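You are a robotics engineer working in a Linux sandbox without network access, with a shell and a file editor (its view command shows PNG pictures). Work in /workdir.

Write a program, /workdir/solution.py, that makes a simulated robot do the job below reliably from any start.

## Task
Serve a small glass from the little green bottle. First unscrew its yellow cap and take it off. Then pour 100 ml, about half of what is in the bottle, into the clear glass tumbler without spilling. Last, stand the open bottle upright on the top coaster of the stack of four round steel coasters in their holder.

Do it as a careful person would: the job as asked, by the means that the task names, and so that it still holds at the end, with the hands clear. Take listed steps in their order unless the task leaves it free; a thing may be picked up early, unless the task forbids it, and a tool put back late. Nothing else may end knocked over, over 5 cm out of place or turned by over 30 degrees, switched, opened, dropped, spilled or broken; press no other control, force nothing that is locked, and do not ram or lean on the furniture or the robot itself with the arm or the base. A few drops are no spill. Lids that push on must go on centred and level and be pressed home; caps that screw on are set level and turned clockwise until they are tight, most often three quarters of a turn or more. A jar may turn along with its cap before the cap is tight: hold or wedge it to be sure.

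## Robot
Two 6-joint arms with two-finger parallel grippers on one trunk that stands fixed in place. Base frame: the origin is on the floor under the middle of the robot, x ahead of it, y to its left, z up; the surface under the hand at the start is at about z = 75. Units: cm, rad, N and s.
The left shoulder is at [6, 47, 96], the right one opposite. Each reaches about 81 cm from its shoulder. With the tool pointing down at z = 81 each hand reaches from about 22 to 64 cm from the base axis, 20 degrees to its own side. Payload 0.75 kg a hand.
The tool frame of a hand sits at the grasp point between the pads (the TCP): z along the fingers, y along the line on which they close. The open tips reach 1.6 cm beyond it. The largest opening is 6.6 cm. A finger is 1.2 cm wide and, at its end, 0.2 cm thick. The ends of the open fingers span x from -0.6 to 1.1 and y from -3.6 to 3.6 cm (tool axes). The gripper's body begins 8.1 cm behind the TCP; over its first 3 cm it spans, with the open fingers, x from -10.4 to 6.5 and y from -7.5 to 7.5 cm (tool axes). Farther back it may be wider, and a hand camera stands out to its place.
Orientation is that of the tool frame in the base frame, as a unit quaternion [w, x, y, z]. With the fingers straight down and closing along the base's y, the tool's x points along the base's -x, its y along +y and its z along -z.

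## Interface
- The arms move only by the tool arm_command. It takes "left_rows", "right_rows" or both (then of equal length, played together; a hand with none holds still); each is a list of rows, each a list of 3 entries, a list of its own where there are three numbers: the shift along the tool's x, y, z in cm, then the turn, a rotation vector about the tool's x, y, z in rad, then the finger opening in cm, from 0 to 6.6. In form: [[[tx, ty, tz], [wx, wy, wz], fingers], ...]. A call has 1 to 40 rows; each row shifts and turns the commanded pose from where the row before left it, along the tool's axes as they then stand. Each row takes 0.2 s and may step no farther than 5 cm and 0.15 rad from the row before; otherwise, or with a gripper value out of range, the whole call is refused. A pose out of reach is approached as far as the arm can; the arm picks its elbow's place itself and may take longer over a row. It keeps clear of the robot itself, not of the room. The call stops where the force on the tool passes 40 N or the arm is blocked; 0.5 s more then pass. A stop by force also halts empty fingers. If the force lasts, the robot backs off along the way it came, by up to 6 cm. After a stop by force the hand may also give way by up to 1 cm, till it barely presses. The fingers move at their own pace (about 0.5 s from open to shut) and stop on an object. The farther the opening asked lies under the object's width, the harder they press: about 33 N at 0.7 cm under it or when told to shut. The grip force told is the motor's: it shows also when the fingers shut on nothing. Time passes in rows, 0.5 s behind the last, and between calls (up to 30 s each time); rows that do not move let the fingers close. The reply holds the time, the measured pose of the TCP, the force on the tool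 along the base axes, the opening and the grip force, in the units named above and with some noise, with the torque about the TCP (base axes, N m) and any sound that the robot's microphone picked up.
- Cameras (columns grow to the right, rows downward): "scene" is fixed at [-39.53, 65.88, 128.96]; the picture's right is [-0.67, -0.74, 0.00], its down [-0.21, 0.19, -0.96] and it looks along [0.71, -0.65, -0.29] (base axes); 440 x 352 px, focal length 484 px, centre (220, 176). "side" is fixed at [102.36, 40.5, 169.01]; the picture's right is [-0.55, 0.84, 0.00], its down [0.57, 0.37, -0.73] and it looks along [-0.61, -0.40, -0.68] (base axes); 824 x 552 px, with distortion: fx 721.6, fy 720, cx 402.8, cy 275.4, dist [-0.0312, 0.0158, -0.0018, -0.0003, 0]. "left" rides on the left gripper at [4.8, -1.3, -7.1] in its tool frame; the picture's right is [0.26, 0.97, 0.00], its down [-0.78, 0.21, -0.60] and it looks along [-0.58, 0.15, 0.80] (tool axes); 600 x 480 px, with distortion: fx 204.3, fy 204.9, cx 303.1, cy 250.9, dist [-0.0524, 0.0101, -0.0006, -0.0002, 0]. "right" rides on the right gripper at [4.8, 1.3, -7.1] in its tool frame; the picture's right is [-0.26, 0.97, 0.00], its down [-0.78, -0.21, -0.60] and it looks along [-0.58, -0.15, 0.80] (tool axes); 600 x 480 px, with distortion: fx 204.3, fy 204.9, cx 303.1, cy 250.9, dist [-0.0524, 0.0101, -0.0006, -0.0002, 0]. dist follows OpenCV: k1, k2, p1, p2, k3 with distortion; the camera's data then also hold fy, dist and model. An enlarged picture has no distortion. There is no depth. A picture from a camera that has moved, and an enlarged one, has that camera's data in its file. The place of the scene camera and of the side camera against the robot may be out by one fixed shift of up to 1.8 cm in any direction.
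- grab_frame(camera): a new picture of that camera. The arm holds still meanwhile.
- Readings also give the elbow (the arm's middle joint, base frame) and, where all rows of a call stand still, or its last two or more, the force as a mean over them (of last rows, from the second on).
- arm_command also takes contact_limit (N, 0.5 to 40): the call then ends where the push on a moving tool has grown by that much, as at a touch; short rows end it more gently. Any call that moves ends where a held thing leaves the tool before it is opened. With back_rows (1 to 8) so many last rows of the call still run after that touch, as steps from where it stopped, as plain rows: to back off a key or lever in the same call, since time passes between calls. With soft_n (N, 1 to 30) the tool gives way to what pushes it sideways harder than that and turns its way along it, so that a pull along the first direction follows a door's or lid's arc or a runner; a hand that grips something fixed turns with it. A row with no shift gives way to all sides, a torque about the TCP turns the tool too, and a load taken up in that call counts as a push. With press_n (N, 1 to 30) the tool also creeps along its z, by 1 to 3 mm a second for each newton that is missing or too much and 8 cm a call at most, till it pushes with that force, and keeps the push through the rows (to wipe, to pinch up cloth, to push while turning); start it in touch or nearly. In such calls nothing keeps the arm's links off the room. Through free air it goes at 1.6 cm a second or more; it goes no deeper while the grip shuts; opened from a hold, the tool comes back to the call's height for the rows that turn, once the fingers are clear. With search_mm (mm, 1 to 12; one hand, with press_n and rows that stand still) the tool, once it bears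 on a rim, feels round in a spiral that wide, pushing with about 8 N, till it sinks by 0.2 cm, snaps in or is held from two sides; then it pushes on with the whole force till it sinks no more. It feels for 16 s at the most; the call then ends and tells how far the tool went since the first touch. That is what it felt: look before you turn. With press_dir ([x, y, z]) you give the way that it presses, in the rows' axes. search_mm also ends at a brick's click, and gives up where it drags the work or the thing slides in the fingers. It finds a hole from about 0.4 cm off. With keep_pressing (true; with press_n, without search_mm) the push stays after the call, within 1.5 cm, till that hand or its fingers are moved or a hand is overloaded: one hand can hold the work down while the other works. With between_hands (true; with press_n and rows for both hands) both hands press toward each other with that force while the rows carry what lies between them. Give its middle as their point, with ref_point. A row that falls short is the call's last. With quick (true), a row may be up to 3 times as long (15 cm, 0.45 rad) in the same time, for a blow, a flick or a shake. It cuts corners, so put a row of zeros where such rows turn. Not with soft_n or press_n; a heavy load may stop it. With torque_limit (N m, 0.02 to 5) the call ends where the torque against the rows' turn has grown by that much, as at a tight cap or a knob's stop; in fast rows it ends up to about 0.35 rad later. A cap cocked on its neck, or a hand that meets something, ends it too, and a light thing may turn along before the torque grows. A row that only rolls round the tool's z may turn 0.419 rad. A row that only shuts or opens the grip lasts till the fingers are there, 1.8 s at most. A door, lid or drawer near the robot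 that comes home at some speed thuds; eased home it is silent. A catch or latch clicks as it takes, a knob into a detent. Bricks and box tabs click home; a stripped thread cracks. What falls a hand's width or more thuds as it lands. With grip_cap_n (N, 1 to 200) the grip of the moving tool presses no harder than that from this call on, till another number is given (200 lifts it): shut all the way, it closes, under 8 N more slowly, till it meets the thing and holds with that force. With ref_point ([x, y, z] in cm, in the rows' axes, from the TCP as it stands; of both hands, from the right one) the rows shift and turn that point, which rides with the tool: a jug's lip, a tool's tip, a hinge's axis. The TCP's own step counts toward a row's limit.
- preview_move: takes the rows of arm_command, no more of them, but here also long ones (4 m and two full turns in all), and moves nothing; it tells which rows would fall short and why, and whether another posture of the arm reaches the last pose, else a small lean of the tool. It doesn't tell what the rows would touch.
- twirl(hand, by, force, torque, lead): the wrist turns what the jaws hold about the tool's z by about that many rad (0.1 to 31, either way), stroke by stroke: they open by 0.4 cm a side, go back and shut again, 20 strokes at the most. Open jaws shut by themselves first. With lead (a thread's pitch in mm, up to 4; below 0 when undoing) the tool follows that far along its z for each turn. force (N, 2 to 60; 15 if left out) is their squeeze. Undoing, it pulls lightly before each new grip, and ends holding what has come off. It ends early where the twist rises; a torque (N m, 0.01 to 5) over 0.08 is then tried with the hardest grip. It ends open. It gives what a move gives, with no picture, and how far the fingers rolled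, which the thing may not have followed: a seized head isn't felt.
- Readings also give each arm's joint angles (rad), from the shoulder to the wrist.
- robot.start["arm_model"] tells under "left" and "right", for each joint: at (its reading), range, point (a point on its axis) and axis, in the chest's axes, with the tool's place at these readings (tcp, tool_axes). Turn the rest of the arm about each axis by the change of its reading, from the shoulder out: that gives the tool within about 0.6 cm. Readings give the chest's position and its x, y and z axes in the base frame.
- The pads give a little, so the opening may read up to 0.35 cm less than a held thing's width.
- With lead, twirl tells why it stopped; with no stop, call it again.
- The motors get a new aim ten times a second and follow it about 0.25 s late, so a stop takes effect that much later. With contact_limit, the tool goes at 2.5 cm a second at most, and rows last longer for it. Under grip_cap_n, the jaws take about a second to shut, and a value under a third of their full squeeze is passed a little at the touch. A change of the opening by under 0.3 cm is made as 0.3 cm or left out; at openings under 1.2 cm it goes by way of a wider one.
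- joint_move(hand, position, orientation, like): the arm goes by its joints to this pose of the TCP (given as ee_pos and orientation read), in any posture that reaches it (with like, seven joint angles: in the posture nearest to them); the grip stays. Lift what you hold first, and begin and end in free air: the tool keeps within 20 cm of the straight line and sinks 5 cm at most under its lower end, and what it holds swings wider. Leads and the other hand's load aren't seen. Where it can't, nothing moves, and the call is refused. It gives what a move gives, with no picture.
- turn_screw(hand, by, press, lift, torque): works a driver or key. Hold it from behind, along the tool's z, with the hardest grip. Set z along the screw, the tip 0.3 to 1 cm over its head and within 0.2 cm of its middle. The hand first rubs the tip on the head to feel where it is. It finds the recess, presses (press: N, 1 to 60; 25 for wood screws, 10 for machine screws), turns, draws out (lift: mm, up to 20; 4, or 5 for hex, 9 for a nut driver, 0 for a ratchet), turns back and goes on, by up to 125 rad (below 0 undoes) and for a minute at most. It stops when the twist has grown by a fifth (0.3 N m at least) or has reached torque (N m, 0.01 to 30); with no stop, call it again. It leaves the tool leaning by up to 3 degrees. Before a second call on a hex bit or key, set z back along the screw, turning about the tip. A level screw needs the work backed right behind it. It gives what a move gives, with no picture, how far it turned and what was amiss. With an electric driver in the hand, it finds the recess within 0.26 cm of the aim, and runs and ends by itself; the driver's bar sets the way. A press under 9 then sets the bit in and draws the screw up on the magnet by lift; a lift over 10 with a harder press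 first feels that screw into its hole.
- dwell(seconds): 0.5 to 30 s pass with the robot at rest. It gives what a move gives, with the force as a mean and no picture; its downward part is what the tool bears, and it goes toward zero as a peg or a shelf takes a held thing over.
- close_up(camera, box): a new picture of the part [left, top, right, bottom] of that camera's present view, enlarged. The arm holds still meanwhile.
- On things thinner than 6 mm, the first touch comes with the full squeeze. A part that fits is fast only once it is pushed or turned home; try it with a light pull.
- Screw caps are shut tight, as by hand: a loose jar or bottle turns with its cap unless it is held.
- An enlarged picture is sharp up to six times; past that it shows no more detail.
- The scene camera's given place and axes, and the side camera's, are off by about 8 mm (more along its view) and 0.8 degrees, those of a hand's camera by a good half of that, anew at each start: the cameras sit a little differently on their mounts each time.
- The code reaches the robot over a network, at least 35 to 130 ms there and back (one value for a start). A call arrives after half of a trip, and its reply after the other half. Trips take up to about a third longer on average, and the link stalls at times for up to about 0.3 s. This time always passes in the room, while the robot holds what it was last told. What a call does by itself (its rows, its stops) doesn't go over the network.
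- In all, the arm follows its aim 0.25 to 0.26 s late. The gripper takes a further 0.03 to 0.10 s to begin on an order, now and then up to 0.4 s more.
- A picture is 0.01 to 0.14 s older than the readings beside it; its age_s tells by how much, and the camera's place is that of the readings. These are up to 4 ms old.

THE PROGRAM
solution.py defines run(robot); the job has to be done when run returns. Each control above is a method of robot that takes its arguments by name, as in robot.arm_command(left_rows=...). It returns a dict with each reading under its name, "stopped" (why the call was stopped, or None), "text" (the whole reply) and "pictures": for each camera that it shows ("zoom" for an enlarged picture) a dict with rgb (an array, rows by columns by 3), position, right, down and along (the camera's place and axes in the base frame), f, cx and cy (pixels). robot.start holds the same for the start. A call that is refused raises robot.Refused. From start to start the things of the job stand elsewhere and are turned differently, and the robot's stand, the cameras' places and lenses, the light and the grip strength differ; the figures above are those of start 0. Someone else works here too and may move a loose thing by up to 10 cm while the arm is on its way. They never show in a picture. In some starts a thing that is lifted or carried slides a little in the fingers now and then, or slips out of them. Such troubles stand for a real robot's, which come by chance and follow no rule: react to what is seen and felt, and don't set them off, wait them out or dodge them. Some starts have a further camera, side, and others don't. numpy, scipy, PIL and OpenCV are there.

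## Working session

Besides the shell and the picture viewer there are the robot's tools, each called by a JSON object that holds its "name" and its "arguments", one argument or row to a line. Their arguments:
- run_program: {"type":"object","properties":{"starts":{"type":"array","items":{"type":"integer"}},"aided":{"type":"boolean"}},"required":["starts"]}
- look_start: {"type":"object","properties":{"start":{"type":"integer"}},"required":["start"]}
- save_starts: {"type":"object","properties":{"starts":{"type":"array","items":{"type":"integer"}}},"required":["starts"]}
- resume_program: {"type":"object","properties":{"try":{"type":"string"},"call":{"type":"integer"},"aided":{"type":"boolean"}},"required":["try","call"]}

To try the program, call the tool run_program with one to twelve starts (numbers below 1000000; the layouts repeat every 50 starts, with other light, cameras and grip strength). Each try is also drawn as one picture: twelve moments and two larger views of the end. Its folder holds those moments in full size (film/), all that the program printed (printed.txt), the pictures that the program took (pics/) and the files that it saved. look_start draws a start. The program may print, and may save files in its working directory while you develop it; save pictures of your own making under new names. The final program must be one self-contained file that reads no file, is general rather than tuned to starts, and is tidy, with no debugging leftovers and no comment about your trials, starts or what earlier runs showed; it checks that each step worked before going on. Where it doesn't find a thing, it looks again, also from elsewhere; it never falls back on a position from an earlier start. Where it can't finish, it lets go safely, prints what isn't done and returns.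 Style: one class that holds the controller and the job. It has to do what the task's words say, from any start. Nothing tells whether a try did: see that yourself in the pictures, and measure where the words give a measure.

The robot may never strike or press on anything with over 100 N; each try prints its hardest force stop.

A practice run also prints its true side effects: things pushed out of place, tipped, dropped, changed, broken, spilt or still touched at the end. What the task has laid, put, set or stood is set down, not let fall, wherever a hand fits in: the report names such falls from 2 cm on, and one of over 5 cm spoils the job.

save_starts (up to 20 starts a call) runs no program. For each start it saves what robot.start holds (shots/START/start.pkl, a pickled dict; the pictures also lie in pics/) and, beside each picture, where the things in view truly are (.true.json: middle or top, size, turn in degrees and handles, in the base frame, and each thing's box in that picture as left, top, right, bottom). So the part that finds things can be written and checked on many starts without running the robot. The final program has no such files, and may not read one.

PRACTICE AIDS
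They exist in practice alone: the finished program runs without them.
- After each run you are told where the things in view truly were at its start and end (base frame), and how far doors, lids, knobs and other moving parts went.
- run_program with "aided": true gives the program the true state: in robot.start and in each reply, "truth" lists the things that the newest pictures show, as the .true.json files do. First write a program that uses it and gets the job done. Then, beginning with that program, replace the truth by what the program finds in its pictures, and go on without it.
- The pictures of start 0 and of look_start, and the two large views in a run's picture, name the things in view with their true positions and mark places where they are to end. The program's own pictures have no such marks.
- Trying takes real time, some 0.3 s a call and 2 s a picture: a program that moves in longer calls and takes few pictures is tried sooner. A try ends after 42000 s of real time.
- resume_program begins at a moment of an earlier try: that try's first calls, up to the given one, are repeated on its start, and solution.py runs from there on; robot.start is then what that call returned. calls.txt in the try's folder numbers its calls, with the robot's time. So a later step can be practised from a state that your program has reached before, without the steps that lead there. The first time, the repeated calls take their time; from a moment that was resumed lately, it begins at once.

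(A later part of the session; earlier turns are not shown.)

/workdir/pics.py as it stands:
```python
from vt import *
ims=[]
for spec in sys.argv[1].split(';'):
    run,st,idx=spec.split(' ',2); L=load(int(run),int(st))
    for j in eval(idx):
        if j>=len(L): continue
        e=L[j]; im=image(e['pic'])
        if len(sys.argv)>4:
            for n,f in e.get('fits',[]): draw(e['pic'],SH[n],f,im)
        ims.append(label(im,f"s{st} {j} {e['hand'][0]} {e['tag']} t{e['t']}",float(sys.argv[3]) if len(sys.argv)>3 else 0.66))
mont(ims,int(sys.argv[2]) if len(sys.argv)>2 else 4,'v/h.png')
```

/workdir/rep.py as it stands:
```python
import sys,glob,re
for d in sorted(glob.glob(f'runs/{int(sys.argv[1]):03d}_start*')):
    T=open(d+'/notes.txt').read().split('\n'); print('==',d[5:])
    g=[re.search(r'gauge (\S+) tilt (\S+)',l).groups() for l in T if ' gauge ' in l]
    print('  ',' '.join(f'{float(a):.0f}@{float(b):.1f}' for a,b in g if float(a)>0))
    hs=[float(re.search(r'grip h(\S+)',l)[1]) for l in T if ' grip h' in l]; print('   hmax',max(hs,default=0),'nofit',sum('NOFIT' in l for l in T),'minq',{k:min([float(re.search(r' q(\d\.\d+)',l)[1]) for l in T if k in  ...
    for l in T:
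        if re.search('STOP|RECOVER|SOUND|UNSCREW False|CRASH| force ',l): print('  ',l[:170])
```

{"name": "run_program", "arguments": {
  "starts": [200,819,1026,1124,1210,1322,1413,1502],
  "aided": true
}}

```text
start 200: the program ran to its end; ended at 268 s after 254 calls; force stops 0; side effects: none; picture: runs/030_start200/film.png
truly, at the start (base frame, cm): smoothie bottle middle [49.3, 3.4, 82.4], turned 49.0 degrees; tumbler middle [44.4, -10.3, 79.6], turned 45.0 degrees; steel coaster middle [46.0, 14.0, 77.7], turned -90.0 degrees; lid middle [49.3, 3.4, 89.4], turned 49.0 degrees; paper tissue middle [27.3, 37.5, 87.3], its own corners [[26.3, 39.9, 81.0], [28.1, 34.9, 81.0], [28.4, 34.6, 93.5], [26.4, 40.6, 93.5]], 5% lying open; steel coaster middle [46.0, 14.0, 77.0], turned -90.0 degrees; steel coaster middle [46.0, 14.0, 76.3], turned -90.0 degrees; steel coaster middle [46.0, 14.0, 75.6], turned -90.0 degrees; coaster holder middle [46.0, 14.0, 76.8], turned -90.0 degrees; tissue box middle [27.2, 37.5, 81.4], turned -70.0 degrees; marble paperweight middle [63.5, 21.9, 78.6], turned -80.0 degrees; potted ivy middle [37.0, 58.2, 84.1], turned -90.0 degrees
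truly, at the end (base frame, cm): smoothie bottle middle [45.9, 13.9, 85.5], turned 54.0 degrees; tumbler middle [44.4, -10.3, 79.6], turned 45.0 degrees; steel coaster middle [45.8, 14.1, 77.7], turned -90.0 degrees; lid middle [34.3, -3.1, 75.7], turned -84.0 degrees; steel coaster middle [45.9, 14.1, 77.0], turned -90.0 degrees; steel coaster middle [45.9, 14.1, 76.3], turned -90.0 degrees; paper tissue middle [27.3, 37.5, 87.3], its own corners [[26.3, 39.9, 81.0], [28.1, 34.9, 81.0], [28.4, 34.6, 93.5], [26.4, 40.6, 93.5]], 5% lying open; steel coaster middle [46.0, 14.0, 75.6], turned -90.0 degrees; coaster holder middle [46.0, 14.0, 76.8], turned -90.0 degrees; tissue box middle [27.2, 37.5, 81.4], turned -70.0 degrees; marble paperweight middle [63.5, 21.9, 78.6], turned -80.0 degrees; near keyboard ctrl key middle [76.3, 1.2, 76.9], slid to -0.0 (shut 0.0, open 0.4); near keyboard caps key middle [76.7, 5.1, 77.0], slid to -0.0 (shut 0.0, open 0.4); near keyboard accent key middle [75.9, 8.8, 77.1], slid to -0.0 (shut 0.0, open 0.4); potted ivy middle [37.0, 58.2, 84.1], turned -90.0 degrees; near keyboard tab key middle [76.4, 6.9, 77.0], slid to -0.0 (shut 0.0, open 0.4)
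truly, parts that move: near keyboard escape key slides from 0 (shut) to 4 (open) mm: -0 at the start, -0 to -0 on the way, -0 at the end; near keyboard accent key slides from 0 (shut) to 4 (open) mm: -0 at the start, -0 to -0 on the way, -0 at the end; near keyboard tab key slides from 0 (shut) to 4 (open) mm: -0 at the start, -0 to -0 on the way, -0 at the end; near keyboard caps key slides from 0 (shut) to 4 (open) mm: -0 at the start, -0 to -0 on the way, -0 at the end; near keyboard ctrl key slides from 0 (shut) to 4 (open) mm: -0 at the start, -0 to -0 on the way, -0 at the end; near keyboard shift key slides from 0 (shut) to 4 (open) mm: -0 at the start, -0 to -0 on the way, -0 at the end; near keyboard one key slides from 0 (shut) to 4 (open) mm: -0 at the start, -0 to -0 on the way, -0 at the end; steel waste bin lid turns from 0 (shut) to 95 (open) degrees: -0 at the start, -0 to -0 on the way, -0 at the end
Mishap: the bottle has slid in the fingers
About 100 ml are in the tumbler.
Done: unscrewing the cap
Done: pouring 100 ml
Done: standing the bottle on the coasters

start 819: the program ran to its end; ended at 345 s after 321 calls; force stops 0; side effects: none; picture: runs/030_start819/film.png
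truly, at the start (base frame, cm): smoothie bottle middle [39.9, -8.6, 82.4], turned -150.0 degrees; tumbler middle [57.6, -1.2, 79.6], turned -41.0 degrees; steel coaster middle [46.0, 14.0, 77.7], turned -90.0 degrees; lid middle [39.9, -8.6, 89.4], turned -150.0 degrees; paper tissue middle [27.3, 37.5, 87.3], its own corners [[26.3, 39.9, 81.0], [28.1, 34.9, 81.0], [28.5, 34.6, 93.5], [26.4, 40.6, 93.5]], 5% lying open; steel coaster middle [46.0, 14.0, 77.0], turned -90.0 degrees; steel coaster middle [46.0, 14.0, 76.3], turned -90.0 degrees; steel coaster middle [46.0, 14.0, 75.6], turned -90.0 degrees; coaster holder middle [46.0, 14.0, 76.8], turned -90.0 degrees; tissue box middle [27.2, 37.5, 81.4], turned -70.0 degrees
truly, at the end (base frame, cm): smoothie bottle middle [46.5, 14.6, 85.5], turned -145.0 degrees; tumbler middle [57.6, -1.2, 79.6], turned -41.0 degrees; steel coaster middle [45.9, 13.9, 77.7], turned -90.0 degrees; lid middle [38.0, -5.6, 75.7], turned -1.0 degrees; steel coaster middle [46.0, 13.9, 77.0], turned -90.0 degrees; steel coaster middle [46.0, 14.0, 76.3], turned -90.0 degrees; steel coaster middle [46.0, 14.0, 75.6], turned -90.0 degrees; paper tissue middle [27.3, 37.5, 87.3], its own corners [[26.3, 39.9, 81.0], [28.1, 34.9, 81.0], [28.5, 34.6, 93.5], [26.4, 40.6, 93.5]], 5% lying open; coaster holder middle [46.0, 14.0, 76.8], turned -90.0 degrees; tissue box middle [27.2, 37.5, 81.4], turned -70.0 degrees; marble paperweight middle [63.5, 20.3, 78.6], turned -80.0 degrees; potted ivy middle [37.0, 58.2, 84.1], turned -90.0 degrees; near keyboard ctrl key middle [76.3, -0.4, 76.9], slid to -0.0 (shut 0.0, open 0.4); near keyboard accent key middle [75.9, 7.2, 77.1], slid to -0.0 (shut 0.0, open 0.4)
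truly, parts that move: near keyboard ctrl key slides from 0 (shut) to 4 (open) mm: -0 at the start, -0 to -0 on the way, -0 at the end; near keyboard accent key slides from 0 (shut) to 4 (open) mm: -0 at the start, -0 to -0 on the way, -0 at the end; near keyboard tab key slides from 0 (shut) to 4 (open) mm: -0 at the start, -0 to -0 on the way, -0 at the end; near keyboard caps key slides from 0 (shut) to 4 (open) mm: -0 at the start, -0 to -0 on the way, -0 at the end; near keyboard shift key slides from 0 (shut) to 4 (open) mm: -0 at the start, -0 to -0 on the way, -0 at the end; near keyboard escape key slides from 0 (shut) to 4 (open) mm: -0 at the start, -0 to -0 on the way, -0 at the end; near keyboard fn key slides from 0 (shut) to 4 (open) mm: -0 at the start, -0 to -0 on the way, -0 at the end; near keyboard function one key slides from 0 (shut) to 4 (open) mm: -0 at the start, -0 to -0 on the way, -0 at the end
Mishap: the bottle has slid in the fingers
About 98 ml are in the tumbler.
Done: unscrewing the cap
Done: pouring 100 ml
Done: standing the bottle on the coasters

start 1026: the program ran to its end; ended at 364 s after 320 calls; force stops 0; side effects: none; picture: runs/030_start1026/film.png
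truly, at the start (base frame, cm): smoothie bottle middle [40.8, 5.6, 82.4], turned 104.0 degrees; tumbler middle [54.6, -3.3, 79.6], turned 28.0 degrees; steel coaster middle [46.0, 19.0, 77.7], turned -90.0 degrees; lid middle [40.8, 5.6, 89.4], turned 104.0 degrees; paper tissue middle [27.3, 42.5, 87.3], its own corners [[26.3, 44.9, 81.0], [28.1, 39.9, 81.0], [28.4, 39.6, 93.5], [26.4, 45.6, 93.5]], 5% lying open; steel coaster middle [46.0, 19.0, 77.0], turned -90.0 degrees; steel coaster middle [46.0, 19.0, 76.3], turned -90.0 degrees; steel coaster middle [46.0, 19.0, 75.6], turned -90.0 degrees; coaster holder middle [46.0, 19.0, 76.8], turned -90.0 degrees; tissue box middle [27.2, 42.5, 81.4], turned -70.0 degrees; marble paperweight middle [63.5, 16.1, 78.6], turned -80.0 degrees; potted ivy middle [37.0, 63.2, 84.1], turned -90.0 degrees
truly, at the end (base frame, cm): smoothie bottle middle [46.2, 18.9, 85.5], turned 131.0 degrees; tumbler middle [54.6, -3.3, 79.6], turned 28.0 degrees; steel coaster middle [46.0, 18.9, 77.7], turned -90.0 degrees; lid middle [36.8, -6.4, 75.7], turned -140.0 degrees; steel coaster middle [46.0, 19.0, 77.0], turned -90.0 degrees; steel coaster middle [46.0, 19.0, 76.3], turned -90.0 degrees; steel coaster middle [46.0, 19.0, 75.6], turned -90.0 degrees; coaster holder middle [46.0, 19.0, 76.8], turned -90.0 degrees; paper tissue middle [27.3, 42.5, 87.3], its own corners [[26.3, 44.9, 81.0], [28.1, 39.9, 81.0], [28.4, 39.6, 93.5], [26.4, 45.6, 93.5]], 5% lying open; marble paperweight middle [63.5, 16.1, 78.6], turned -80.0 degrees; tissue box middle [27.2, 42.5, 81.4], turned -70.0 degrees; near keyboard accent key middle [75.9, 3.0, 77.1], slid to -0.0 (shut 0.0, open 0.4); near keyboard escape key middle [75.9, 5.5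, 77.2], slid to -0.0 (shut 0.0, open 0.4); near keyboard tab key middle [76.4, 1.1, 77.0], slid to -0.0 (shut 0.0, open 0.4); near keyboard caps key middle [76.7, -0.7, 77.0], slid to -0.0 (shut 0.0, open 0.4); near keyboard ctrl key middle [76.3, -4.6, 76.9], slid to -0.0 (shut 0.0, open 0.4)
truly, parts that move: desk lamp arm turns from 0 (shut) to 60 (open) degrees: -0 at the start, -0 to -0 on the way, -0 at the end; wooden lamp tag turns from -8 (shut) to 68 (open) degrees: -0 at the start, -0 to -0 on the way, -0 at the end; near keyboard escape key slides from 0 (shut) to 4 (open) mm: -0 at the start, -0 to -0 on the way, -0 at the end; near keyboard accent key slides from 0 (shut) to 4 (open) mm: -0 at the start, -0 to -0 on the way, -0 at the end; near keyboard tab key slides from 0 (shut) to 4 (open) mm: -0 at the start, -0 to -0 on the way, -0 at the end; near keyboard caps key slides from 0 (shut) to 4 (open) mm: -0 at the start, -0 to -0 on the way, -0 at the end; near keyboard function one key slides from 0 (shut) to 4 (open) mm: -0 at the start, -0 to -0 on the way, -0 at the end; near keyboard one key slides from 0 (shut) to 4 (open) mm: -0 at the start, -0 to -0 on the way, -0 at the end
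About 98 ml are in the tumbler.
Done: unscrewing the cap
Done: pouring 100 ml
Done: standing the bottle on the coasters

start 1124: the program ran to its end; ended at 375 s after 346 calls; force stops 0; side effects: none; picture: runs/030_start1124/film.png
truly, at the start (base frame, cm): smoothie bottle middle [45.8, 8.2, 82.4], turned -137.0 degrees; tumbler middle [53.0, -5.4, 79.6], turned 59.0 degrees; steel coaster middle [46.0, 19.0, 77.7], turned -90.0 degrees; lid middle [45.8, 8.2, 89.4], turned -137.0 degrees; steel coaster middle [46.0, 19.0, 77.0], turned -90.0 degrees; paper tissue middle [27.3, 42.5, 87.3], its own corners [[26.3, 44.9, 81.0], [28.1, 39.9, 81.0], [28.4, 39.6, 93.5], [26.4, 45.6, 93.5]], 5% lying open; steel coaster middle [46.0, 19.0, 76.3], turned -90.0 degrees; steel coaster middle [46.0, 19.0, 75.6], turned -90.0 degrees; coaster holder middle [46.0, 19.0, 76.8], turned -90.0 degrees; tissue box middle [27.2, 42.5, 81.4], turned -70.0 degrees; marble paperweight middle [63.5, 27.1, 78.6], turned -80.0 degrees
truly, at the end (base frame, cm): smoothie bottle middle [46.0, 18.6, 85.5], turned -116.0 degrees; tumbler middle [53.0, -5.4, 79.6], turned 59.0 degrees; steel coaster middle [46.1, 19.0, 77.7], turned -90.0 degrees; lid middle [38.9, -6.6, 75.7], turned -110.0 degrees; steel coaster middle [46.0, 19.0, 77.0], turned -90.0 degrees; steel coaster middle [46.0, 19.0, 76.3], turned -90.0 degrees; steel coaster middle [46.0, 19.0, 75.6], turned -90.0 degrees; coaster holder middle [46.0, 19.0, 76.8], turned -90.0 degrees; paper tissue middle [27.3, 42.5, 87.3], its own corners [[26.3, 44.9, 81.0], [28.1, 39.9, 81.0], [28.4, 39.6, 93.5], [26.4, 45.6, 93.5]], 5% lying open; tissue box middle [27.2, 42.5, 81.4], turned -70.0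 degrees; marble paperweight middle [63.5, 27.1, 78.6], turned -80.0 degrees; near keyboard ctrl key middle [76.3, 6.4, 76.9], slid to -0.0 (shut 0.0, open 0.4); near keyboard caps key middle [76.7, 10.3, 77.0], slid to -0.0 (shut 0.0, open 0.4); near keyboard shift key middle [77.2, 8.4, 76.9], slid to -0.0 (shut 0.0, open 0.4); near keyboard tab key middle [76.4, 12.1, 77.0], slid to -0.0 (shut 0.0, open 0.4); near keyboard accent key middle [75.9, 14.0, 77.1], slid to -0.0 (shut 0.0, open 0.4)
truly, parts that move: desk lamp arm turns from 0 (shut) to 60 (open) degrees: -0 at the start, -0 to -0 on the way, -0 at the end; wooden lamp tag turns from -8 (shut) to 68 (open) degrees: -0 at the start, -0 to -0 on the way, -0 at the end; near keyboard escape key slides from 0 (shut) to 4 (open) mm: -0 at the start, -0 to -0 on the way, -0 at the end; near keyboard accent key slides from 0 (shut) to 4 (open) mm: -0 at the start, -0 to -0 on the way, -0 at the end; near keyboard tab key slides from 0 (shut) to 4 (open) mm: -0 at the start, -0 to -0 on the way, -0 at the end; near keyboard caps key slides from 0 (shut) to 4 (open) mm: -0 at the start, -0 to -0 on the way, -0 at the end; near keyboard ctrl key slides from 0 (shut) to 4 (open) mm: -0 at the start, -0 to -0 on the way, -0 at the end; near keyboard shift key slides from 0 (shut) to 4 (open) mm: -0 at the start, -0 to -0 on the way, -0 at the end
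About 101 ml are in the tumbler.
Done: unscrewing the cap
Done: pouring 100 ml
Done: standing the bottle on the coasters

start 1210: the program ran to its end; ended at 246 s after 246 calls; force stops 0; side effects: none; picture: runs/030_start1210/film.png
truly, at the start (base frame, cm): smoothie bottle middle [48.3, -0.4, 82.4], turned -79.0 degrees; tumbler middle [43.8, -9.5, 79.6], turned -2.0 degrees; steel coaster middle [46.0, 14.0, 77.7], turned -90.0 degrees; lid middle [48.3, -0.4, 89.4], turned -79.0 degrees; paper tissue middle [27.3, 37.5, 87.3], its own corners [[26.3, 39.9, 81.0], [28.1, 34.9, 81.0], [28.5, 34.6, 93.5], [26.4, 40.6, 93.5]], 5% lying open; steel coaster middle [46.0, 14.0, 77.0], turned -90.0 degrees; steel coaster middle [46.0, 14.0, 76.3], turned -90.0 degrees; steel coaster middle [46.0, 14.0, 75.6], turned -90.0 degrees; coaster holder middle [46.0, 14.0, 76.8], turned -90.0 degrees; tissue box middle [27.2, 37.5, 81.4], turned -70.0 degrees; marble paperweight middle [63.5, 20.6, 78.6], turned -80.0 degrees
truly, at the end (base frame, cm): smoothie bottle middle [46.2, 13.6, 85.5], turned -59.0 degrees; tumbler middle [43.8, -9.5, 79.6], turned -2.0 degrees; steel coaster middle [46.1, 14.0, 77.7], turned -91.0 degrees; lid middle [32.4, -1.7, 75.7], turned 157.0 degrees; paper tissue middle [27.3, 37.5, 87.3], its own corners [[26.3, 39.9, 81.0], [28.1, 34.9, 81.0], [28.5, 34.6, 93.5], [26.4, 40.6, 93.5]], 5% lying open; steel coaster middle [46.1, 14.0, 77.0], turned -90.0 degrees; steel coaster middle [46.0, 14.0, 76.3], turned -90.0 degrees; steel coaster middle [46.0, 14.0, 75.6], turned -90.0 degrees; coaster holder middle [46.0, 14.0, 76.8], turned -90.0 degrees; tissue box middle [27.2, 37.5, 81.4], turned -70.0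 degrees; marble paperweight middle [63.5, 20.6, 78.6], turned -80.0 degrees; potted ivy middle [37.0, 58.2, 84.1], turned -90.0 degrees
truly, parts that move: near keyboard escape key slides from 0 (shut) to 4 (open) mm: -0 at the start, -0 to -0 on the way, -0 at the end; near keyboard accent key slides from 0 (shut) to 4 (open) mm: -0 at the start, -0 to -0 on the way, -0 at the end; near keyboard tab key slides from 0 (shut) to 4 (open) mm: -0 at the start, -0 to -0 on the way, -0 at the end; near keyboard caps key slides from 0 (shut) to 4 (open) mm: -0 at the start, -0 to -0 on the way, -0 at the end; near keyboard ctrl key slides from 0 (shut) to 4 (open) mm: -0 at the start, -0 to -0 on the way, -0 at the end; near keyboard shift key slides from 0 (shut) to 4 (open) mm: -0 at the start, -0 to -0 on the way, -0 at the end; near keyboard one key slides from 0 (shut) to 4 (open) mm: -0 at the start, -0 to -0 on the way, -0 at the end; near keyboard fn key slides from 0 (shut) to 4 (open) mm: -0 at the start, -0 to -0 on the way, -0 at the end
About 105 ml are in the tumbler.
Done: unscrewing the cap
Done: pouring 100 ml
Done: standing the bottle on the coasters

start 1322: the program ran to its end; ended at 251 s after 243 calls; force stops 0; side effects: none; picture: runs/030_start1322/film.png
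truly, at the start (base frame, cm): smoothie bottle middle [39.8, 1.3, 82.4], turned -135.0 degrees; tumbler middle [52.8, -2.6, 79.6], turned -158.0 degrees; steel coaster middle [46.0, 14.0, 77.7], turned -90.0 degrees; lid middle [39.8, 1.3, 89.4], turned -135.0 degrees; paper tissue middle [27.3, 37.5, 87.3], its own corners [[26.3, 39.9, 81.0], [28.1, 34.9, 81.0], [28.5, 34.6, 93.5], [26.4, 40.6, 93.5]], 5% lying open; steel coaster middle [46.0, 14.0, 77.0], turned -90.0 degrees; steel coaster middle [46.0, 14.0, 76.3], turned -90.0 degrees; steel coaster middle [46.0, 14.0, 75.6], turned -90.0 degrees; tissue box middle [27.2, 37.5, 81.4], turned -70.0 degrees; coaster holder middle [46.0, 14.0, 76.8], turned -90.0 degrees; potted ivy middle [37.0, 58.2, 84.1], turned -90.0 degrees; marble paperweight middle [63.5, 12.5, 78.6], turned -80.0 degrees
truly, at the end (base frame, cm): smoothie bottle middle [46.3, 13.8, 85.5], turned -118.0 degrees; tumbler middle [52.8, -2.6, 79.6], turned -158.0 degrees; steel coaster middle [46.1, 13.9, 77.7], turned -90.0 degrees; lid middle [38.6, -6.3, 75.7], turned -102.0 degrees; paper tissue middle [27.3, 37.5, 87.3], its own corners [[26.3, 39.9, 81.0], [28.1, 34.9, 81.0], [28.5, 34.6, 93.5], [26.4, 40.6, 93.5]], 5% lying open; steel coaster middle [46.1, 13.9, 77.0], turned -90.0 degrees; steel coaster middle [46.0, 14.0, 76.3], turned -90.0 degrees; steel coaster middle [46.0, 14.0, 75.6], turned -90.0 degrees; coaster holder middle [46.0, 14.0, 76.8], turned -90.0 degrees; tissue box middle [27.2, 37.5, 81.4], turned -70.0 degrees; marble paperweight middle [63.5, 12.5, 78.6], turned -80.0 degrees; potted ivy middle [37.0, 58.2, 84.1], turned -90.0 degrees; near keyboard escape key middle [75.9, 1.9, 77.2], slid to -0.0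 (shut 0.0, open 0.4); near keyboard accent key middle [75.9, -0.6, 77.1], slid to -0.0 (shut 0.0, open 0.4)
truly, parts that move: near keyboard escape key slides from 0 (shut) to 4 (open) mm: -0 at the start, -0 to -0 on the way, -0 at the end; near keyboard accent key slides from 0 (shut) to 4 (open) mm: -0 at the start, -0 to -0 on the way, -0 at the end; near keyboard tab key slides from 0 (shut) to 4 (open) mm: -0 at the start, -0 to -0 on the way, -0 at the end; near keyboard caps key slides from 0 (shut) to 4 (open) mm: -0 at the start, -0 to -0 on the way, -0 at the end; near keyboard one key slides from 0 (shut) to 4 (open) mm: -0 at the start, -0 to -0 on the way, -0 at the end; near keyboard ctrl key slides from 0 (shut) to 4 (open) mm: -0 at the start, -0 to -0 on the way, -0 at the end; near keyboard shift key slides from 0 (shut) to 4 (open) mm: -0 at the start, -0 to -0 on the way, -0 at the end; near keyboard fn key slides from 0 (shut) to 4 (open) mm: -0 at the start, -0 to -0 on the way, -0 at the end
About 103 ml are in the tumbler.
Done: unscrewing the cap
Done: pouring 100 ml
Done: standing the bottle on the coasters

start 1413: the program ran to its end; ended at 313 s after 288 calls; force stops 0; side effects: none; picture: runs/030_start1413/film.png
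truly, at the start (base frame, cm): smoothie bottle middle [36.1, -11.5, 82.4], turned -63.0 degrees; tumbler middle [57.6, -2.2, 79.6], turned -149.0 degrees; steel coaster middle [46.0, 14.0, 77.7], turned -90.0 degrees; lid middle [36.1, -11.5, 89.4], turned -63.0 degrees; paper tissue middle [27.3, 37.5, 87.3], its own corners [[26.3, 39.9, 81.0], [28.1, 34.9, 81.0], [28.4, 34.6, 93.5], [26.4, 40.6, 93.5]], 5% lying open; steel coaster middle [46.0, 14.0, 77.0], turned -90.0 degrees; steel coaster middle [46.0, 14.0, 76.3], turned -90.0 degrees; steel coaster middle [46.0, 14.0, 75.6], turned -90.0 degrees; coaster holder middle [46.0, 14.0, 76.8], turned -90.0 degrees; tissue box middle [27.2, 37.5, 81.4], turned -70.0 degrees
truly, at the end (base frame, cm): smoothie bottle middle [46.2, 13.9, 85.5], turned -26.0 degrees; tumbler middle [57.6, -2.2, 79.6], turned -149.0 degrees; steel coaster middle [46.0, 13.9, 77.7], turned -90.0 degrees; lid middle [38.4, 7.1, 75.7], turned 128.0 degrees; steel coaster middle [46.0, 13.9, 77.0], turned -90.0 degrees; steel coaster middle [46.0, 13.9, 76.3], turned -90.0 degrees; paper tissue middle [27.3, 37.5, 87.3], its own corners [[26.3, 39.9, 81.0], [28.1, 34.9, 81.0], [28.4, 34.6, 93.5], [26.4, 40.6, 93.5]], 5% lying open; steel coaster middle [46.0, 14.0, 75.6], turned -90.0 degrees; coaster holder middle [46.0, 14.0, 76.8], turned -90.0 degrees; tissue box middle [27.2, 37.5, 81.4], turned -70.0 degrees; marble paperweight middle [68.1, 16.0, 78.6], turned -80.0 degrees; potted ivy middle [37.0, 58.2, 84.1], turned -90.0 degrees
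truly, parts that move: near keyboard escape key slides from 0 (shut) to 4 (open) mm: -0 at the start, -0 to -0 on the way, -0 at the end; near keyboard accent key slides from 0 (shut) to 4 (open) mm: -0 at the start, -0 to -0 on the way, -0 at the end; steel waste bin lid turns from 0 (shut) to 95 (open) degrees: -0 at the start, -0 to -0 on the way, -0 at the end; near keyboard tab key slides from 0 (shut) to 4 (open) mm: -0 at the start, -0 to -0 on the way, -0 at the end; near keyboard caps key slides from 0 (shut) to 4 (open) mm: -0 at the start, -0 to -0 on the way, -0 at the end; near keyboard function one key slides from 0 (shut) to 4 (open) mm: -0 at the start, -0 to -0 on the way, -0 at the end; desk lamp arm turns from 0 (shut) to 60 (open) degrees: -0 at the start, -0 to -0 on the way, -0 at the end; near keyboard one key slides from 0 (shut) to 4 (open) mm: -0 at the start, -0 to -0 on the way, -0 at the end
About 97 ml are in the tumbler.
Done: unscrewing the cap
Done: pouring 100 ml
Done: standing the bottle on the coasters

start 1502: the program ran to its end; ended at 264 s after 254 calls; force stops 0; side effects: none; picture: runs/030_start1502/film.png
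truly, at the start (base frame, cm): smoothie bottle middle [38.2, 6.9, 82.4], turned -119.0 degrees; tumbler middle [59.0, 5.8, 79.6], turned 152.0 degrees; steel coaster middle [46.0, 19.0, 77.7], turned -90.0 degrees; lid middle [38.2, 6.9, 89.4], turned -119.0 degrees; paper tissue middle [27.3, 42.5, 87.3], its own corners [[26.3, 44.9, 81.0], [28.1, 39.9, 81.0], [28.4, 39.6, 93.5], [26.4, 45.6, 93.5]], 5% lying open; steel coaster middle [46.0, 19.0, 77.0], turned -90.0 degrees; steel coaster middle [46.0, 19.0, 76.3], turned -90.0 degrees; tissue box middle [27.2, 42.5, 81.4], turned -70.0 degrees; steel coaster middle [46.0, 19.0, 75.6], turned -90.0 degrees; coaster holder middle [46.0, 19.0, 76.8], turned -90.0 degrees
truly, at the end (base frame, cm): smoothie bottle middle [45.8, 19.2, 85.5], turned -96.0 degrees; tumbler middle [59.0, 5.8, 79.6], turned 152.0 degrees; steel coaster middle [45.9, 19.1, 77.7], turned -90.0 degrees; lid middle [37.8, -5.7, 75.7], turned 6.0 degrees; steel coaster middle [45.9, 19.1, 77.0], turned -90.0 degrees; steel coaster middle [46.0, 19.0, 76.3], turned -90.0 degrees; steel coaster middle [46.0, 19.0, 75.6], turned -90.0 degrees; coaster holder middle [46.0, 19.0, 76.8], turned -90.0 degrees; paper tissue middle [27.3, 42.5, 87.3], its own corners [[26.3, 44.9, 81.0], [28.1, 39.9, 81.0], [28.4, 39.6, 93.5], [26.4, 45.6, 93.5]], 5% lying open; tissue box middle [27.2, 42.5, 81.4], turned -70.0 degrees; marble paperweight middle [67.7, 21.0, 78.6], turned -80.0 degrees
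truly, parts that move: desk lamp arm turns from 0 (shut) to 60 (open) degrees: -0 at the start, -0 to -0 on the way, -0 at the end; wooden lamp tag turns from -8 (shut) to 68 (open) degrees: -0 at the start, -0 to -0 on the way, -0 at the end; steel waste bin lid turns from 0 (shut) to 95 (open) degrees: -0 at the start, -0 to -0 on the way, -0 at the end; near keyboard escape key slides from 0 (shut) to 4 (open) mm: -0 at the start, -0 to -0 on the way, -0 at the end; near keyboard accent key slides from 0 (shut) to 4 (open) mm: -0 at the start, -0 to -0 on the way, -0 at the end; near keyboard tab key slides from 0 (shut) to 4 (open) mm: -0 at the start, -0 to -0 on the way, -0 at the end; near keyboard caps key slides from 0 (shut) to 4 (open) mm: -0 at the start, -0 to -0 on the way, -0 at the end; near keyboard ctrl key slides from 0 (shut) to 4 (open) mm: -0 at the start, -0 to -0 on the way, -0 at the end
About 99 ml are in the tumbler.
Done: unscrewing the cap
Done: pouring 100 ml
Done: standing the bottle on the coasters
```

```bash
cd /workdir; python3 rep.py 30; for d in runs/030*; do echo $d; grep -B4 RECHECK $d/notes.txt | grep -v "fingers\|REGRIP" | cut -c1-110; done; grep -c . runs/030_start1026/notes.txt; grep -n "^\[.*\] [A-Z_]\{4,\}" runs/030_start1124/notes.txt | cut -c1-170
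```

```text
== 030_start1026
   13@74.6 30@76.5 45@78.8 60@80.6 72@82.0 85@83.0 94@83.1 100@83.7 98@74.2
   hmax 5.75 nofit 0 minq {'refit': 0.5, 'cmp tum': 0.63, 'cmp coa': 0.57, ' bottle q': 0.54}
== 030_start1124
   11@73.2 25@75.4 44@77.5 59@79.2 75@80.8 88@81.4 92@81.8 95@81.8 100@82.4 104@82.4 101@73.3
   hmax 5.42 nofit 0 minq {'refit': 0.48, 'cmp tum': 0.62, 'cmp coa': 0.6, ' bottle q': 0.52}
   [371.2 w2687 p180] STOP arm_command None ['t: 371.2', "left hand out of reach, approached as far as the arm can: row 8 (row 8: the arm can't take that pose from this post
== 030_start1210
   6@73.0 18@75.3 30@77.3 52@79.3 68@81.1 79@82.1 85@82.8 89@83.0 99@83.6 103@84.3 105@74.7
   hmax 5.35 nofit 0 minq {'refit': 0.43, 'cmp tum': 0.52, 'cmp coa': 0.44, ' bottle q': 0.57}
== 030_start1322
   5@74.0 26@76.3 34@78.4 55@80.7 70@82.2 79@83.3 90@84.1 96@84.1 98@84.4 104@84.9 103@75.5
   hmax 5.31 nofit 0 minq {'refit': 0.39, 'cmp tum': 0.59, 'cmp coa': 0.59, ' bottle q': 0.56}
== 030_start1413
   18@74.5 32@76.7 48@78.4 61@80.3 76@81.3 81@81.9 93@82.8 97@83.3 101@83.3 97@74.3
   hmax 5.53 nofit 0 minq {'refit': 0.53, 'cmp tum': 0.64, 'cmp coa': 0.6, ' bottle q': 0.59}
   [310.1 w2581 p146] STOP arm_command None ['t: 310.1', "left hand out of reach, approached as far as the arm can: row 9 (row 9: the arm can't take that pose from this post
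== 030_start1502
   5@72.6 11@75.1 29@77.0 47@79.1 63@80.9 76@81.9 83@82.6 92@83.4 98@83.7 101@83.7 99@74.9
   hmax 5.93 nofit 0 minq {'refit': 0.3, 'cmp tum': 0.5, 'cmp coa': 0.42, ' bottle q': 0.53}
== 030_start200
   1@74.6 18@76.3 36@78.3 51@80.7 67@81.9 77@83.1 93@84.2 99@84.9 102@84.8 100@75.6
   hmax 7.19 nofit 0 minq {'refit': 0.44, 'cmp tum': 0.58, 'cmp coa': 0.64, ' bottle q': 0.49}
   [57.4 w148 p26] RECOVER the bottle has slid in the fingers
== 030_start819
   12@72.9 22@75.2 41@77.3 58@79.5 70@80.7 82@81.8 91@82.6 100@83.0 104@83.0 98@74.0
   hmax 9.55 nofit 0 minq {'refit': 0.44, 'cmp tum': 0.56, 'cmp coa': 0.59, ' bottle q': 0.44}
   [164.5 w584 p52] RECOVER the bottle has slid in the fingers
runs/030_start1026
[87.7 w200 p39]  see r tumbler q0.53 e[-0.26 -0.01 -0.1 ] a1.6
[87.7 w202 p40]  see r tumbler q0.53 e[-0.28 -0.01 -0.08] a1.6
[87.7 w202 p40] RECHECK  L [36.7  -6.48 81.63] [ 1.03  1.55 -0.01 -0.75  0.08] helper [ 45.55 -25.93 108.75] B
runs/030_start1124
[91.1 w238 p47]  see r tumbler q0.50 e[ 0.22  0.31 -0.42] a2.1 0.48 0.45
[91.1 w241 p47]  see r coasters q0.56 e[ 1.4   0.39 -2.08] a3.2 0.56 0.55 0.55
[99.6 w263 p52]  see r coasters q0.50 e[ 2.55 -0.65 -0.86] a1.9 0.50 0.45
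[99.6 w263 p52] survey tumbler [ 0.51 -0.09] bottle [0.84 0.45] coasters [ 1.98 -0.13]
[99.6 w263 p52] RECHECK  L [38.48 -7.47 82.09] [ 1.06  1.47  0.04 -0.73 -0.08] helper [ 36.13 -14.83 111.94] B
runs/030_start1210
[67.4 w167 p30]  see r tumbler q0.55 e[-0.4  -0.14 -0.47] a2.4
[67.4 w169 p31]  see r tumbler q0.54 e[-0.4  -0.15 -0.47] a2.5
[67.4 w169 p31] RECHECK  L [32.47 -4.01 82.67] [ 0.95  1.74  0.   -0.93 -0.  ] helper [ 27.94 -19.36 107.96] B
runs/030_start1322
[64.8 w171 p29]  see r tumbler q0.48 e[-0.22  0.18  0.56] a2.3
[64.8 w172 p30]  see r tumbler q0.48 e[-0.25  0.19  0.58] a2.3
[64.8 w172 p30] RECHECK  L [38.24 -6.61 82.78] [ 1.04  1.52 -0.01 -0.8   0.04] helper [ 27.95 -19.32 108.11] B
runs/030_start1413
[70.6 w171 p29]  see l tumbler q0.49 e[-0.09 -0.29  0.13] a3.7
[70.6 w173 p30]  see l tumbler q0.48 e[-0.09 -0.32  0.15] a3.7
[70.6 w173 p30] RECHECK  R [38.48  6.97 82.26] [ 1.05  1.49  0.   -0.75  0.02] helper [ 27.92  19.32 108.06] B
runs/030_start1502
[75.5 w185 p34]  see r tumbler q0.40 e[-0.89  0.96  0.6 ] a2.4
[75.5 w186 p35]  see r tumbler q0.41 e[-0.92  0.95  0.61] a2.4
[75.5 w186 p35] RECHECK  L [37.93 -5.55 82.43] [ 1.02  1.56  0.02 -0.79 -0.  ] helper [ 27.88 -19.46 108.25] B
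runs/030_start200
[86.0 w233 p41]  see r tumbler q0.56 e[ 0.67 -0.42  0.41] a3.4
[86.0 w234 p42]  see r tumbler q0.55 e[ 0.66 -0.43  0.41] a3.4
[86.0 w234 p42] RECHECK  L [35.01 -2.87 82.  ] [ 0.96  1.73  0.04 -0.88 -0.04] helper [ 45.37 -26.2  109.  ] B
runs/030_start819
[58.4 w143 p27]  see r tumbler q0.45 e[-1.04  0.39 -2.23] a4.1
[58.4 w144 p28]  see r tumbler q0.45 e[-1.08  0.34 -2.25] a4.1
[58.4 w144 p28] RECHECK  L [41.33 -8.13 82.17] [ 1.1   1.37  0.03 -0.67 -0.02] helper [ 27.84 -19.3  108.01] B
176
20:[54.5 w129 p27] TAKE_BOTTLE  L [46.69  8.97 79.98] [ 0.91  1.76 -0.33 -0.7   0.1 ] helper [ 27.95 -19.37 107.96] B[45.9, 8.5, 82.4] tilt 0
25:[63.5 w157 p31] CARRY  L [38.29 -7.26 81.38] [ 1.    1.45  0.   -0.46 -0.06] helper [ 27.95 -19.39 108.01] B[37.4, -7.4, 83.9] tilt 0
27:[69.3 w169 p31] STAND_AT  L [38.43 -7.42 79.94] [ 1.04  1.43  0.   -0.5  -0.06] helper [ 27.95 -19.43 108.06] B[37.5, -7.6, 82.4] tilt 0
34:[80.3 w195 p35] REGRIP  L [38.44 -7.35 82.06] [ 1.05  1.47  0.04 -0.73 -0.08] helper [ 27.95 -19.43 108.11] B[37.5, -7.7, 82.4] tilt 0
43:[99.6 w263 p52] RECHECK  L [38.48 -7.47 82.09] [ 1.06  1.47  0.04 -0.73 -0.08] helper [ 36.13 -14.83 111.94] B[37.6, -7.8, 82.4] tilt 0
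49:[115.8 w296 p56] GRIP_CAP  L [38.39 -7.54 82.08] [ 1.06  1.47  0.04 -0.73 -0.07] helper [37.51 -8.11 90.02] B[37.5, -7.8, 82.4] tilt 0
50:[131.0 w334 p56] UNSCREW True L [38.2  -7.71 82.04] [ 1.06  1.47  0.04 -0.73 -0.09] helper [37.2  -8.04 92.65] B[37.2, -7.9, 82.4] tilt 0
51:[132.8 w338 p56] UNCAP  L [38.2  -7.71 82.04] [ 1.06  1.47  0.04 -0.73 -0.09] helper [ 32.23 -14.19  96.74] B[37.2, -7.9, 82.4] tilt 0
58:[142.3 w365 p60] REGRIP  L [38.19 -7.53 79.81] [ 1.04  1.42  0.14 -0.46 -0.16] helper [ 32.13 -14.25  96.8 ] B[37.3, -7.8, 82.4] tilt 0
61:[147.6 w380 p62] CARRY  L [33.07  3.49 82.15] [ 0.77  1.97 -0.   -0.75 -0.07] helper [ 32.1  -14.27  96.83] B[32.2, 3.3, 84.7] tilt 2
64:[172.6 w429 p62] PUT_CAP_DOWN  L [33.11  3.61 82.68] [ 0.76  1.98 -0.   -0.76 -0.07] helper [38.98 -6.98 96.21] B[32.2, 3.4, 85.2] tilt 2
67:[182.0 w450 p64] CARRY  L [37.07  0.69 81.34] [ 0.85  1.77  0.02 -0.59 -0.08] helper [ 27.71 -19.25 108.58] B[36.3, 0.3, 83.9] tilt 1
69:[188.2 w462 p64] STAND_AT  L [37.15  0.41 79.83] [ 0.9   1.75  0.02 -0.64 -0.08] helper [ 27.66 -19.27 108.56] B[36.3, 0.1, 82.4] tilt 0
71:[195.4 w477 p64] LET_GO  L [ 27.78  18.93 107.97] [-0.21  1.86  0.25  0.87 -0.41] helper [ 27.61 -19.29 108.59] B[36.3, 0.1, 82.4] tilt 0
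83:[210.9 w518 p74] TAKE_BOTTLE  R [36.37  1.33 79.68] [ 0.93  1.71 -0.03 -0.64  0.06] helper [ 27.84  19.03 108.47] B[36.4, 0.0, 82.4] tilt 0
86:[215.7 w530 p76] WATCH  R [36.42  1.37 79.68] [ 0.93  1.71 -0.03 -0.64  0.06] helper [53.74 14.62 95.53] B[36.5, 0.0, 82.4] tilt 0
91:[226.0 w553 p80] CARRY  R [45.24  4.95 86.15] [ 0.94  1.34 -0.76 -0.37  0.65] helper [53.7  14.68 95.11] B[45.1, 3.7, 88.9] tilt 1
147:[291.7 w2502 p155] POUR  R [44.72  5.87 86.95] [ 0.95  1.35 -0.63 -0.46  0.55] helper [53.71 14.71 94.5 ] B[44.6, 4.4, 89.7] tilt 6
153:[308.9 w2543 p160] CARRY  R [37.39  0.26 81.46] [ 0.87  1.74  0.02 -0.6   0.05] helper [ 27.78  19.52 108.81] B[37.4, -1.1, 84.2] tilt 1
155:[314.5 w2553 p160] STAND_AT  R [37.54  0.5  79.67] [ 0.93  1.72  0.02 -0.66  0.04] helper [ 27.73  19.53 108.83] B[37.6, -0.9, 82.4] tilt 0
157:[321.5 w2567 p160] LET_GO  R [ 27.88 -19.21 108.07] [-0.26  1.93 -0.08  0.74  0.11] helper [ 27.71  19.54 108.88] B[37.6, -0.8, 82.4] tilt 0
169:[339.0 w2616 p170] TAKE_BOTTLE  L [38.58 -0.5  80.  ] [ 0.93  1.69  0.06 -0.64 -0.09] helper [ 27.9  -19.26 108.48] B[37.7, -0.7, 82.4] tilt 0
174:[349.1 w2643 p174] CARRY  L [47.94 18.85 86.33] [ 0.64  1.98 -0.59 -0.69  0.24] helper [ 27.89 -19.32 108.57] B[47.2, 18.3, 88.8] tilt 1
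177:[352.9 w2652 p176] WATCH  L [48.06 18.83 86.34] [ 0.64  1.98 -0.6  -0.69  0.25] helper [40.74  2.5  97.8 ] B[47.3, 18.3, 88.8] tilt 1
184:[371.2 w2687 p180] STOP arm_command None ['t: 371.2', "left hand out of reach, approached as far as the arm can: row 8 (row 8: the arm can't take that pose from this 
185:[374.4 w2691 p180] LET_GO  L [ 27.97  19.13 108.64] [-0.21  1.84  0.26  0.89 -0.41] helper [40.75  2.4  97.26] B[46.0, 18.6, 85.5] tilt 0
186:[374.4 w2692 p181] STAND_ON_COASTERS  L [ 27.97  19.13 108.64] [-0.21  1.84  0.26  0.89 -0.41] helper [40.75  2.4  97.26] B[46.0, 18.6, 85.5] tilt 0
```

```bash
cd /workdir && sed -n 34,43p runs/030_start1124/notes.txt | cut -c1-170; grep -h STOP runs/030_start1124/notes.txt runs/030_start1413/notes.txt | cut -c1-600; grep -l "from this post" runs/02[3-9]*/notes.txt; tail -12 runs/030_start1124/calls.txt | cut -c1-260; sed -n 17,22p runs/030_start1124/notes.txt | cut -c1-170; python3 pics.py "30 1124 [35,36,37,38,39,40,41]" 4 0.55 fit
```

```text
[80.3 w195 p35] REGRIP  L [38.44 -7.35 82.06] [ 1.05  1.47  0.04 -0.73 -0.08] helper [ 27.95 -19.43 108.11] B[37.5, -7.7, 82.4] tilt 0
[80.3 w197 p36]  see r tumbler q0.48 e[ 1.21 -0.43 -0.54] a0.4
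[80.3 w198 p37]  see r tumbler q0.48 e[ 1.21 -0.43 -0.56] a0.4
[81.9 w210 p42]  see r tumbler q0.53 e[ 0.79 -0.49 -0.26] a0.2 0.52 0.47
[81.9 w213 p42]  see r coasters
[91.1 w238 p47]  see r tumbler q0.50 e[ 0.22  0.31 -0.42] a2.1 0.48 0.45
[91.1 w241 p47]  see r coasters q0.56 e[ 1.4   0.39 -2.08] a3.2 0.56 0.55 0.55
[99.6 w263 p52]  see r coasters q0.50 e[ 2.55 -0.65 -0.86] a1.9 0.50 0.45
[99.6 w263 p52] survey tumbler [ 0.51 -0.09] bottle [0.84 0.45] coasters [ 1.98 -0.13]
[99.6 w263 p52] RECHECK  L [38.48 -7.47 82.09] [ 1.06  1.47  0.04 -0.73 -0.08] helper [ 36.13 -14.83 111.94] B[37.6, -7.8, 82.4] tilt 0
[371.2 w2687 p180] STOP arm_command None ['t: 371.2', "left hand out of reach, approached as far as the arm can: row 8 (row 8: the arm can't take that pose from this posture; short by 0.6 cm and 0.035 rad)", "left joints allow a turn about the tool's z of: [4.189, -5.061]"] [-2.0, -1.7, -11.1] [-2.8, -3.4, 1.8]
[310.1 w2581 p146] STOP arm_command None ['t: 310.1', "left hand out of reach, approached as far as the arm can: row 9 (row 9: the arm can't take that pose from this posture; short by 0.7 cm and 0.035 rad)", "left joints allow a turn about the tool's z of: [4.538, -5.236]"] [-1.2, -2.6, -9.8] [-1.5, -1.0, 2.5]
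runs/023_start2/notes.txt
runs/025_start18/notes.txt
runs/025_start22/notes.txt
runs/026_start28/notes.txt
runs/026_start29/notes.txt
335 360.5 s arm_command
336 361.4 s arm_command
337 362.2 s arm_command
338 363.0 s arm_command
339 363.8 s arm_command
340 364.6 s arm_command
341 364.7 s close_up
342 366.3 s arm_command
343 368.9 s arm_command
344 371.2 s arm_command
345 374.4 s arm_command
346 374.5 s close_up
[49.2 w120 p26]  see l bottle q0.63 e[ 0.61  0.87 -0.46] a2.9
[49.2 w122 p27]  see l bottle q0.63 e[ 0.61  0.87 -0.46] a2.9
[54.5 w129 p27]  fingers left 4.0 5.09 at [46.69  8.97 79.98] moved [-0.1   0.    0.04] B[45.9, 8.5, 82.4] tilt 0 lid [45.9, 8.5, 89.4]
[54.5 w129 p27] TAKE_BOTTLE  L [46.69  8.97 79.98] [ 0.91  1.76 -0.33 -0.7   0.1 ] helper [ 27.95 -19.37 107.96] B[45.9, 8.5, 82.4] tilt 0
[56.6 w137 p28]  grip h5.33 [-0.91 -0.01 -0.42]  5.09
[58.1 w141 p29]  grip h5.39 [-0.91 -0.01 -0.42]  5.09
```

View /workdir/v/h.png

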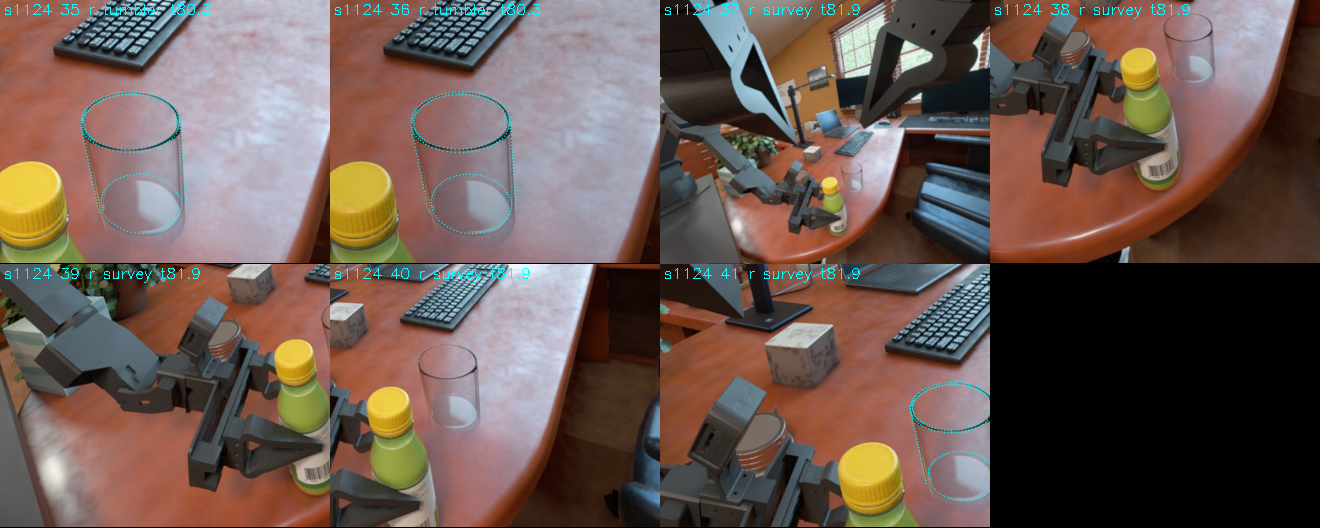

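```bash
cd /workdir && sed -n 1,16p runs/030_start1124/notes.txt | cut -c1-170; python3 - <<'E'
import glob,re,numpy as np
for f in sorted(glob.glob('runs/0[23]*/notes.txt')):
    if int(f[5:8])<23: continue
    for l in open(f):
        m=re.search(r'see (\w) (\w+) q(\S+) e\[(.*?)\] a(\S+)',l)
        if m:
            e=np.array(m[4].split(),float)
            if np.hypot(*e[:2])>4 and not re.search('t(28|78|128|928)/',f): print(f[5:20],l.strip()[:110])
E
```

```text
[3.2 w22 p7]  see l tumbler q0.57 e[1.18 1.5  0.07] a2.0 0.52 0.49 0.47
[3.2 w30 p7]  see l coasters q0.84 e[-0.6   1.08 -0.6 ] a1.4 0.80
[3.2 w37 p7]  see l bottle q0.59 e[ 2.67  0.03 -0.2 ] a4.5 0.58 0.57 0.53
[17.2 w60 p12]  see r tumbler q0.53 e[ 1.23 -0.3  -0.32] a0.1 0.52 0.47 0.42 0.40
[17.2 w64 p12]  see r coasters q0.50 e[ 4.26  0.93 -2.63] a3.0 0.44
[17.2 w70 p12]  see r bottle q0.72 e[ 1.68 -0.43  0.12] a0.7 0.70 0.69 0.60
[31.5 w91 p17]  see l coasters q0.69 e[0.47 0.07 0.52] a2.1 0.66
[31.5 w91 p17] survey tumbler [1.21 0.6 ] bottle [ 2.18 -0.2 ] coasters [-0.07  0.57]
[37.7 w99 p18]  see l bottle q0.58 e[ 0.51  0.89 -0.01] a2.6
[37.7 w100 p19]  see l bottle q0.54 e[0.55 0.86 0.03] a2.6
[37.7 w102 p20]  see l tumbler q0.42 e[ 7.65  1.06 -2.65] a0.6 0.41
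[37.7 w103 p21]  see l tumbler q0.42 e[ 7.68  1.06 -2.67] a0.6 0.41
[45.0 w111 p22]  see l bottle q0.69 e[ 0.72  1.04 -0.47] a2.2 0.43 0.38
[45.0 w113 p23]  see l bottle q0.69 e[ 0.7   1.07 -0.47] a2.3 0.43
[47.1 w116 p24]  see l bottle q0.63 e[ 0.87  0.73 -0.23] a2.7 0.39
[47.1 w117 p25]  see l bottle q0.64 e[ 0.58  1.03 -0.52] a3.1 0.42
023_start2/note [16.1 w54 p12]  see r coasters q0.46 e[ 5.66 15.92 -2.39] a0.9 0.40
024_start6/note [25.3 w82 p14]  see r tumbler q0.40 e[ 6.33  4.6  -1.91] a2.5
026_start9/note [228.5 w2916 p113]  see r tumbler q0.38 e[13.91 30.26  0.11] a8.1
027_start51/not [23.6 w51 p14]  see r tumbler q0.32 e[ 2.33  3.58 -2.42] a2.6
030_start1026/n [31.8 w88 p17]  see l coasters q0.50 e[  5.81 -23.15   2.32] a4.4
030_start1124/n [17.2 w64 p12]  see r coasters q0.50 e[ 4.26  0.93 -2.63] a3.0 0.44
030_start1124/n [37.7 w102 p20]  see l tumbler q0.42 e[ 7.65  1.06 -2.65] a0.6 0.41
030_start1124/n [37.7 w103 p21]  see l tumbler q0.42 e[ 7.68  1.06 -2.67] a0.6 0.41
```

```bash
cd /workdir && python3 pics.py "30 1124 [19,7,8,9,10,11];30 1026 [13,14,15,16]" 4 0.55 fit; sed -n 1,12p runs/030_start1026/notes.txt | cut -c1-150
```

```text
[3.2 w14 p7]  see l tumbler q0.48 e[-0.88 -0.61 -0.16] a3.6 0.48 0.48 0.47
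[3.2 w16 p7]  see l coasters q0.86 e[-0.45 -0.22 -1.22] a4.0 0.84 0.41
[3.2 w21 p7]  see l bottle q0.72 e[-0.22 -0.1  -0.56] a3.5 0.72 0.71
[17.1 w50 p12]  see r tumbler q0.53 e[-0.42  0.2  -0.82] a1.9 0.52 0.49
[17.1 w58 p12]  see r coasters
[17.1 w65 p12]  see r bottle q0.70 e[-0.26 -0.41  0.29] a0.5 0.68 0.61 0.47
[31.8 w88 p17]  see l coasters q0.50 e[  5.81 -23.15   2.32] a4.4
[39.1 w103 p22]  see r coasters q0.56 e[ 0.98  0.21 -2.42] a1.9 0.55 0.51 0.49
[39.1 w103 p22] survey tumbler [-0.65 -0.2 ] bottle [-0.24 -0.25] coasters [ 0.27 -0.01]
[45.5 w111 p23]  see l bottle q0.69 e[-0.07  0.01 -0.25] a3.8 0.69
[45.5 w112 p24]  see l bottle q0.69 e[-0.07  0.01 -0.25] a3.8
[45.5 w113 p25]  see l tumbler q0.38 e[-0.16 -0.68 -0.8 ] a2.8
```

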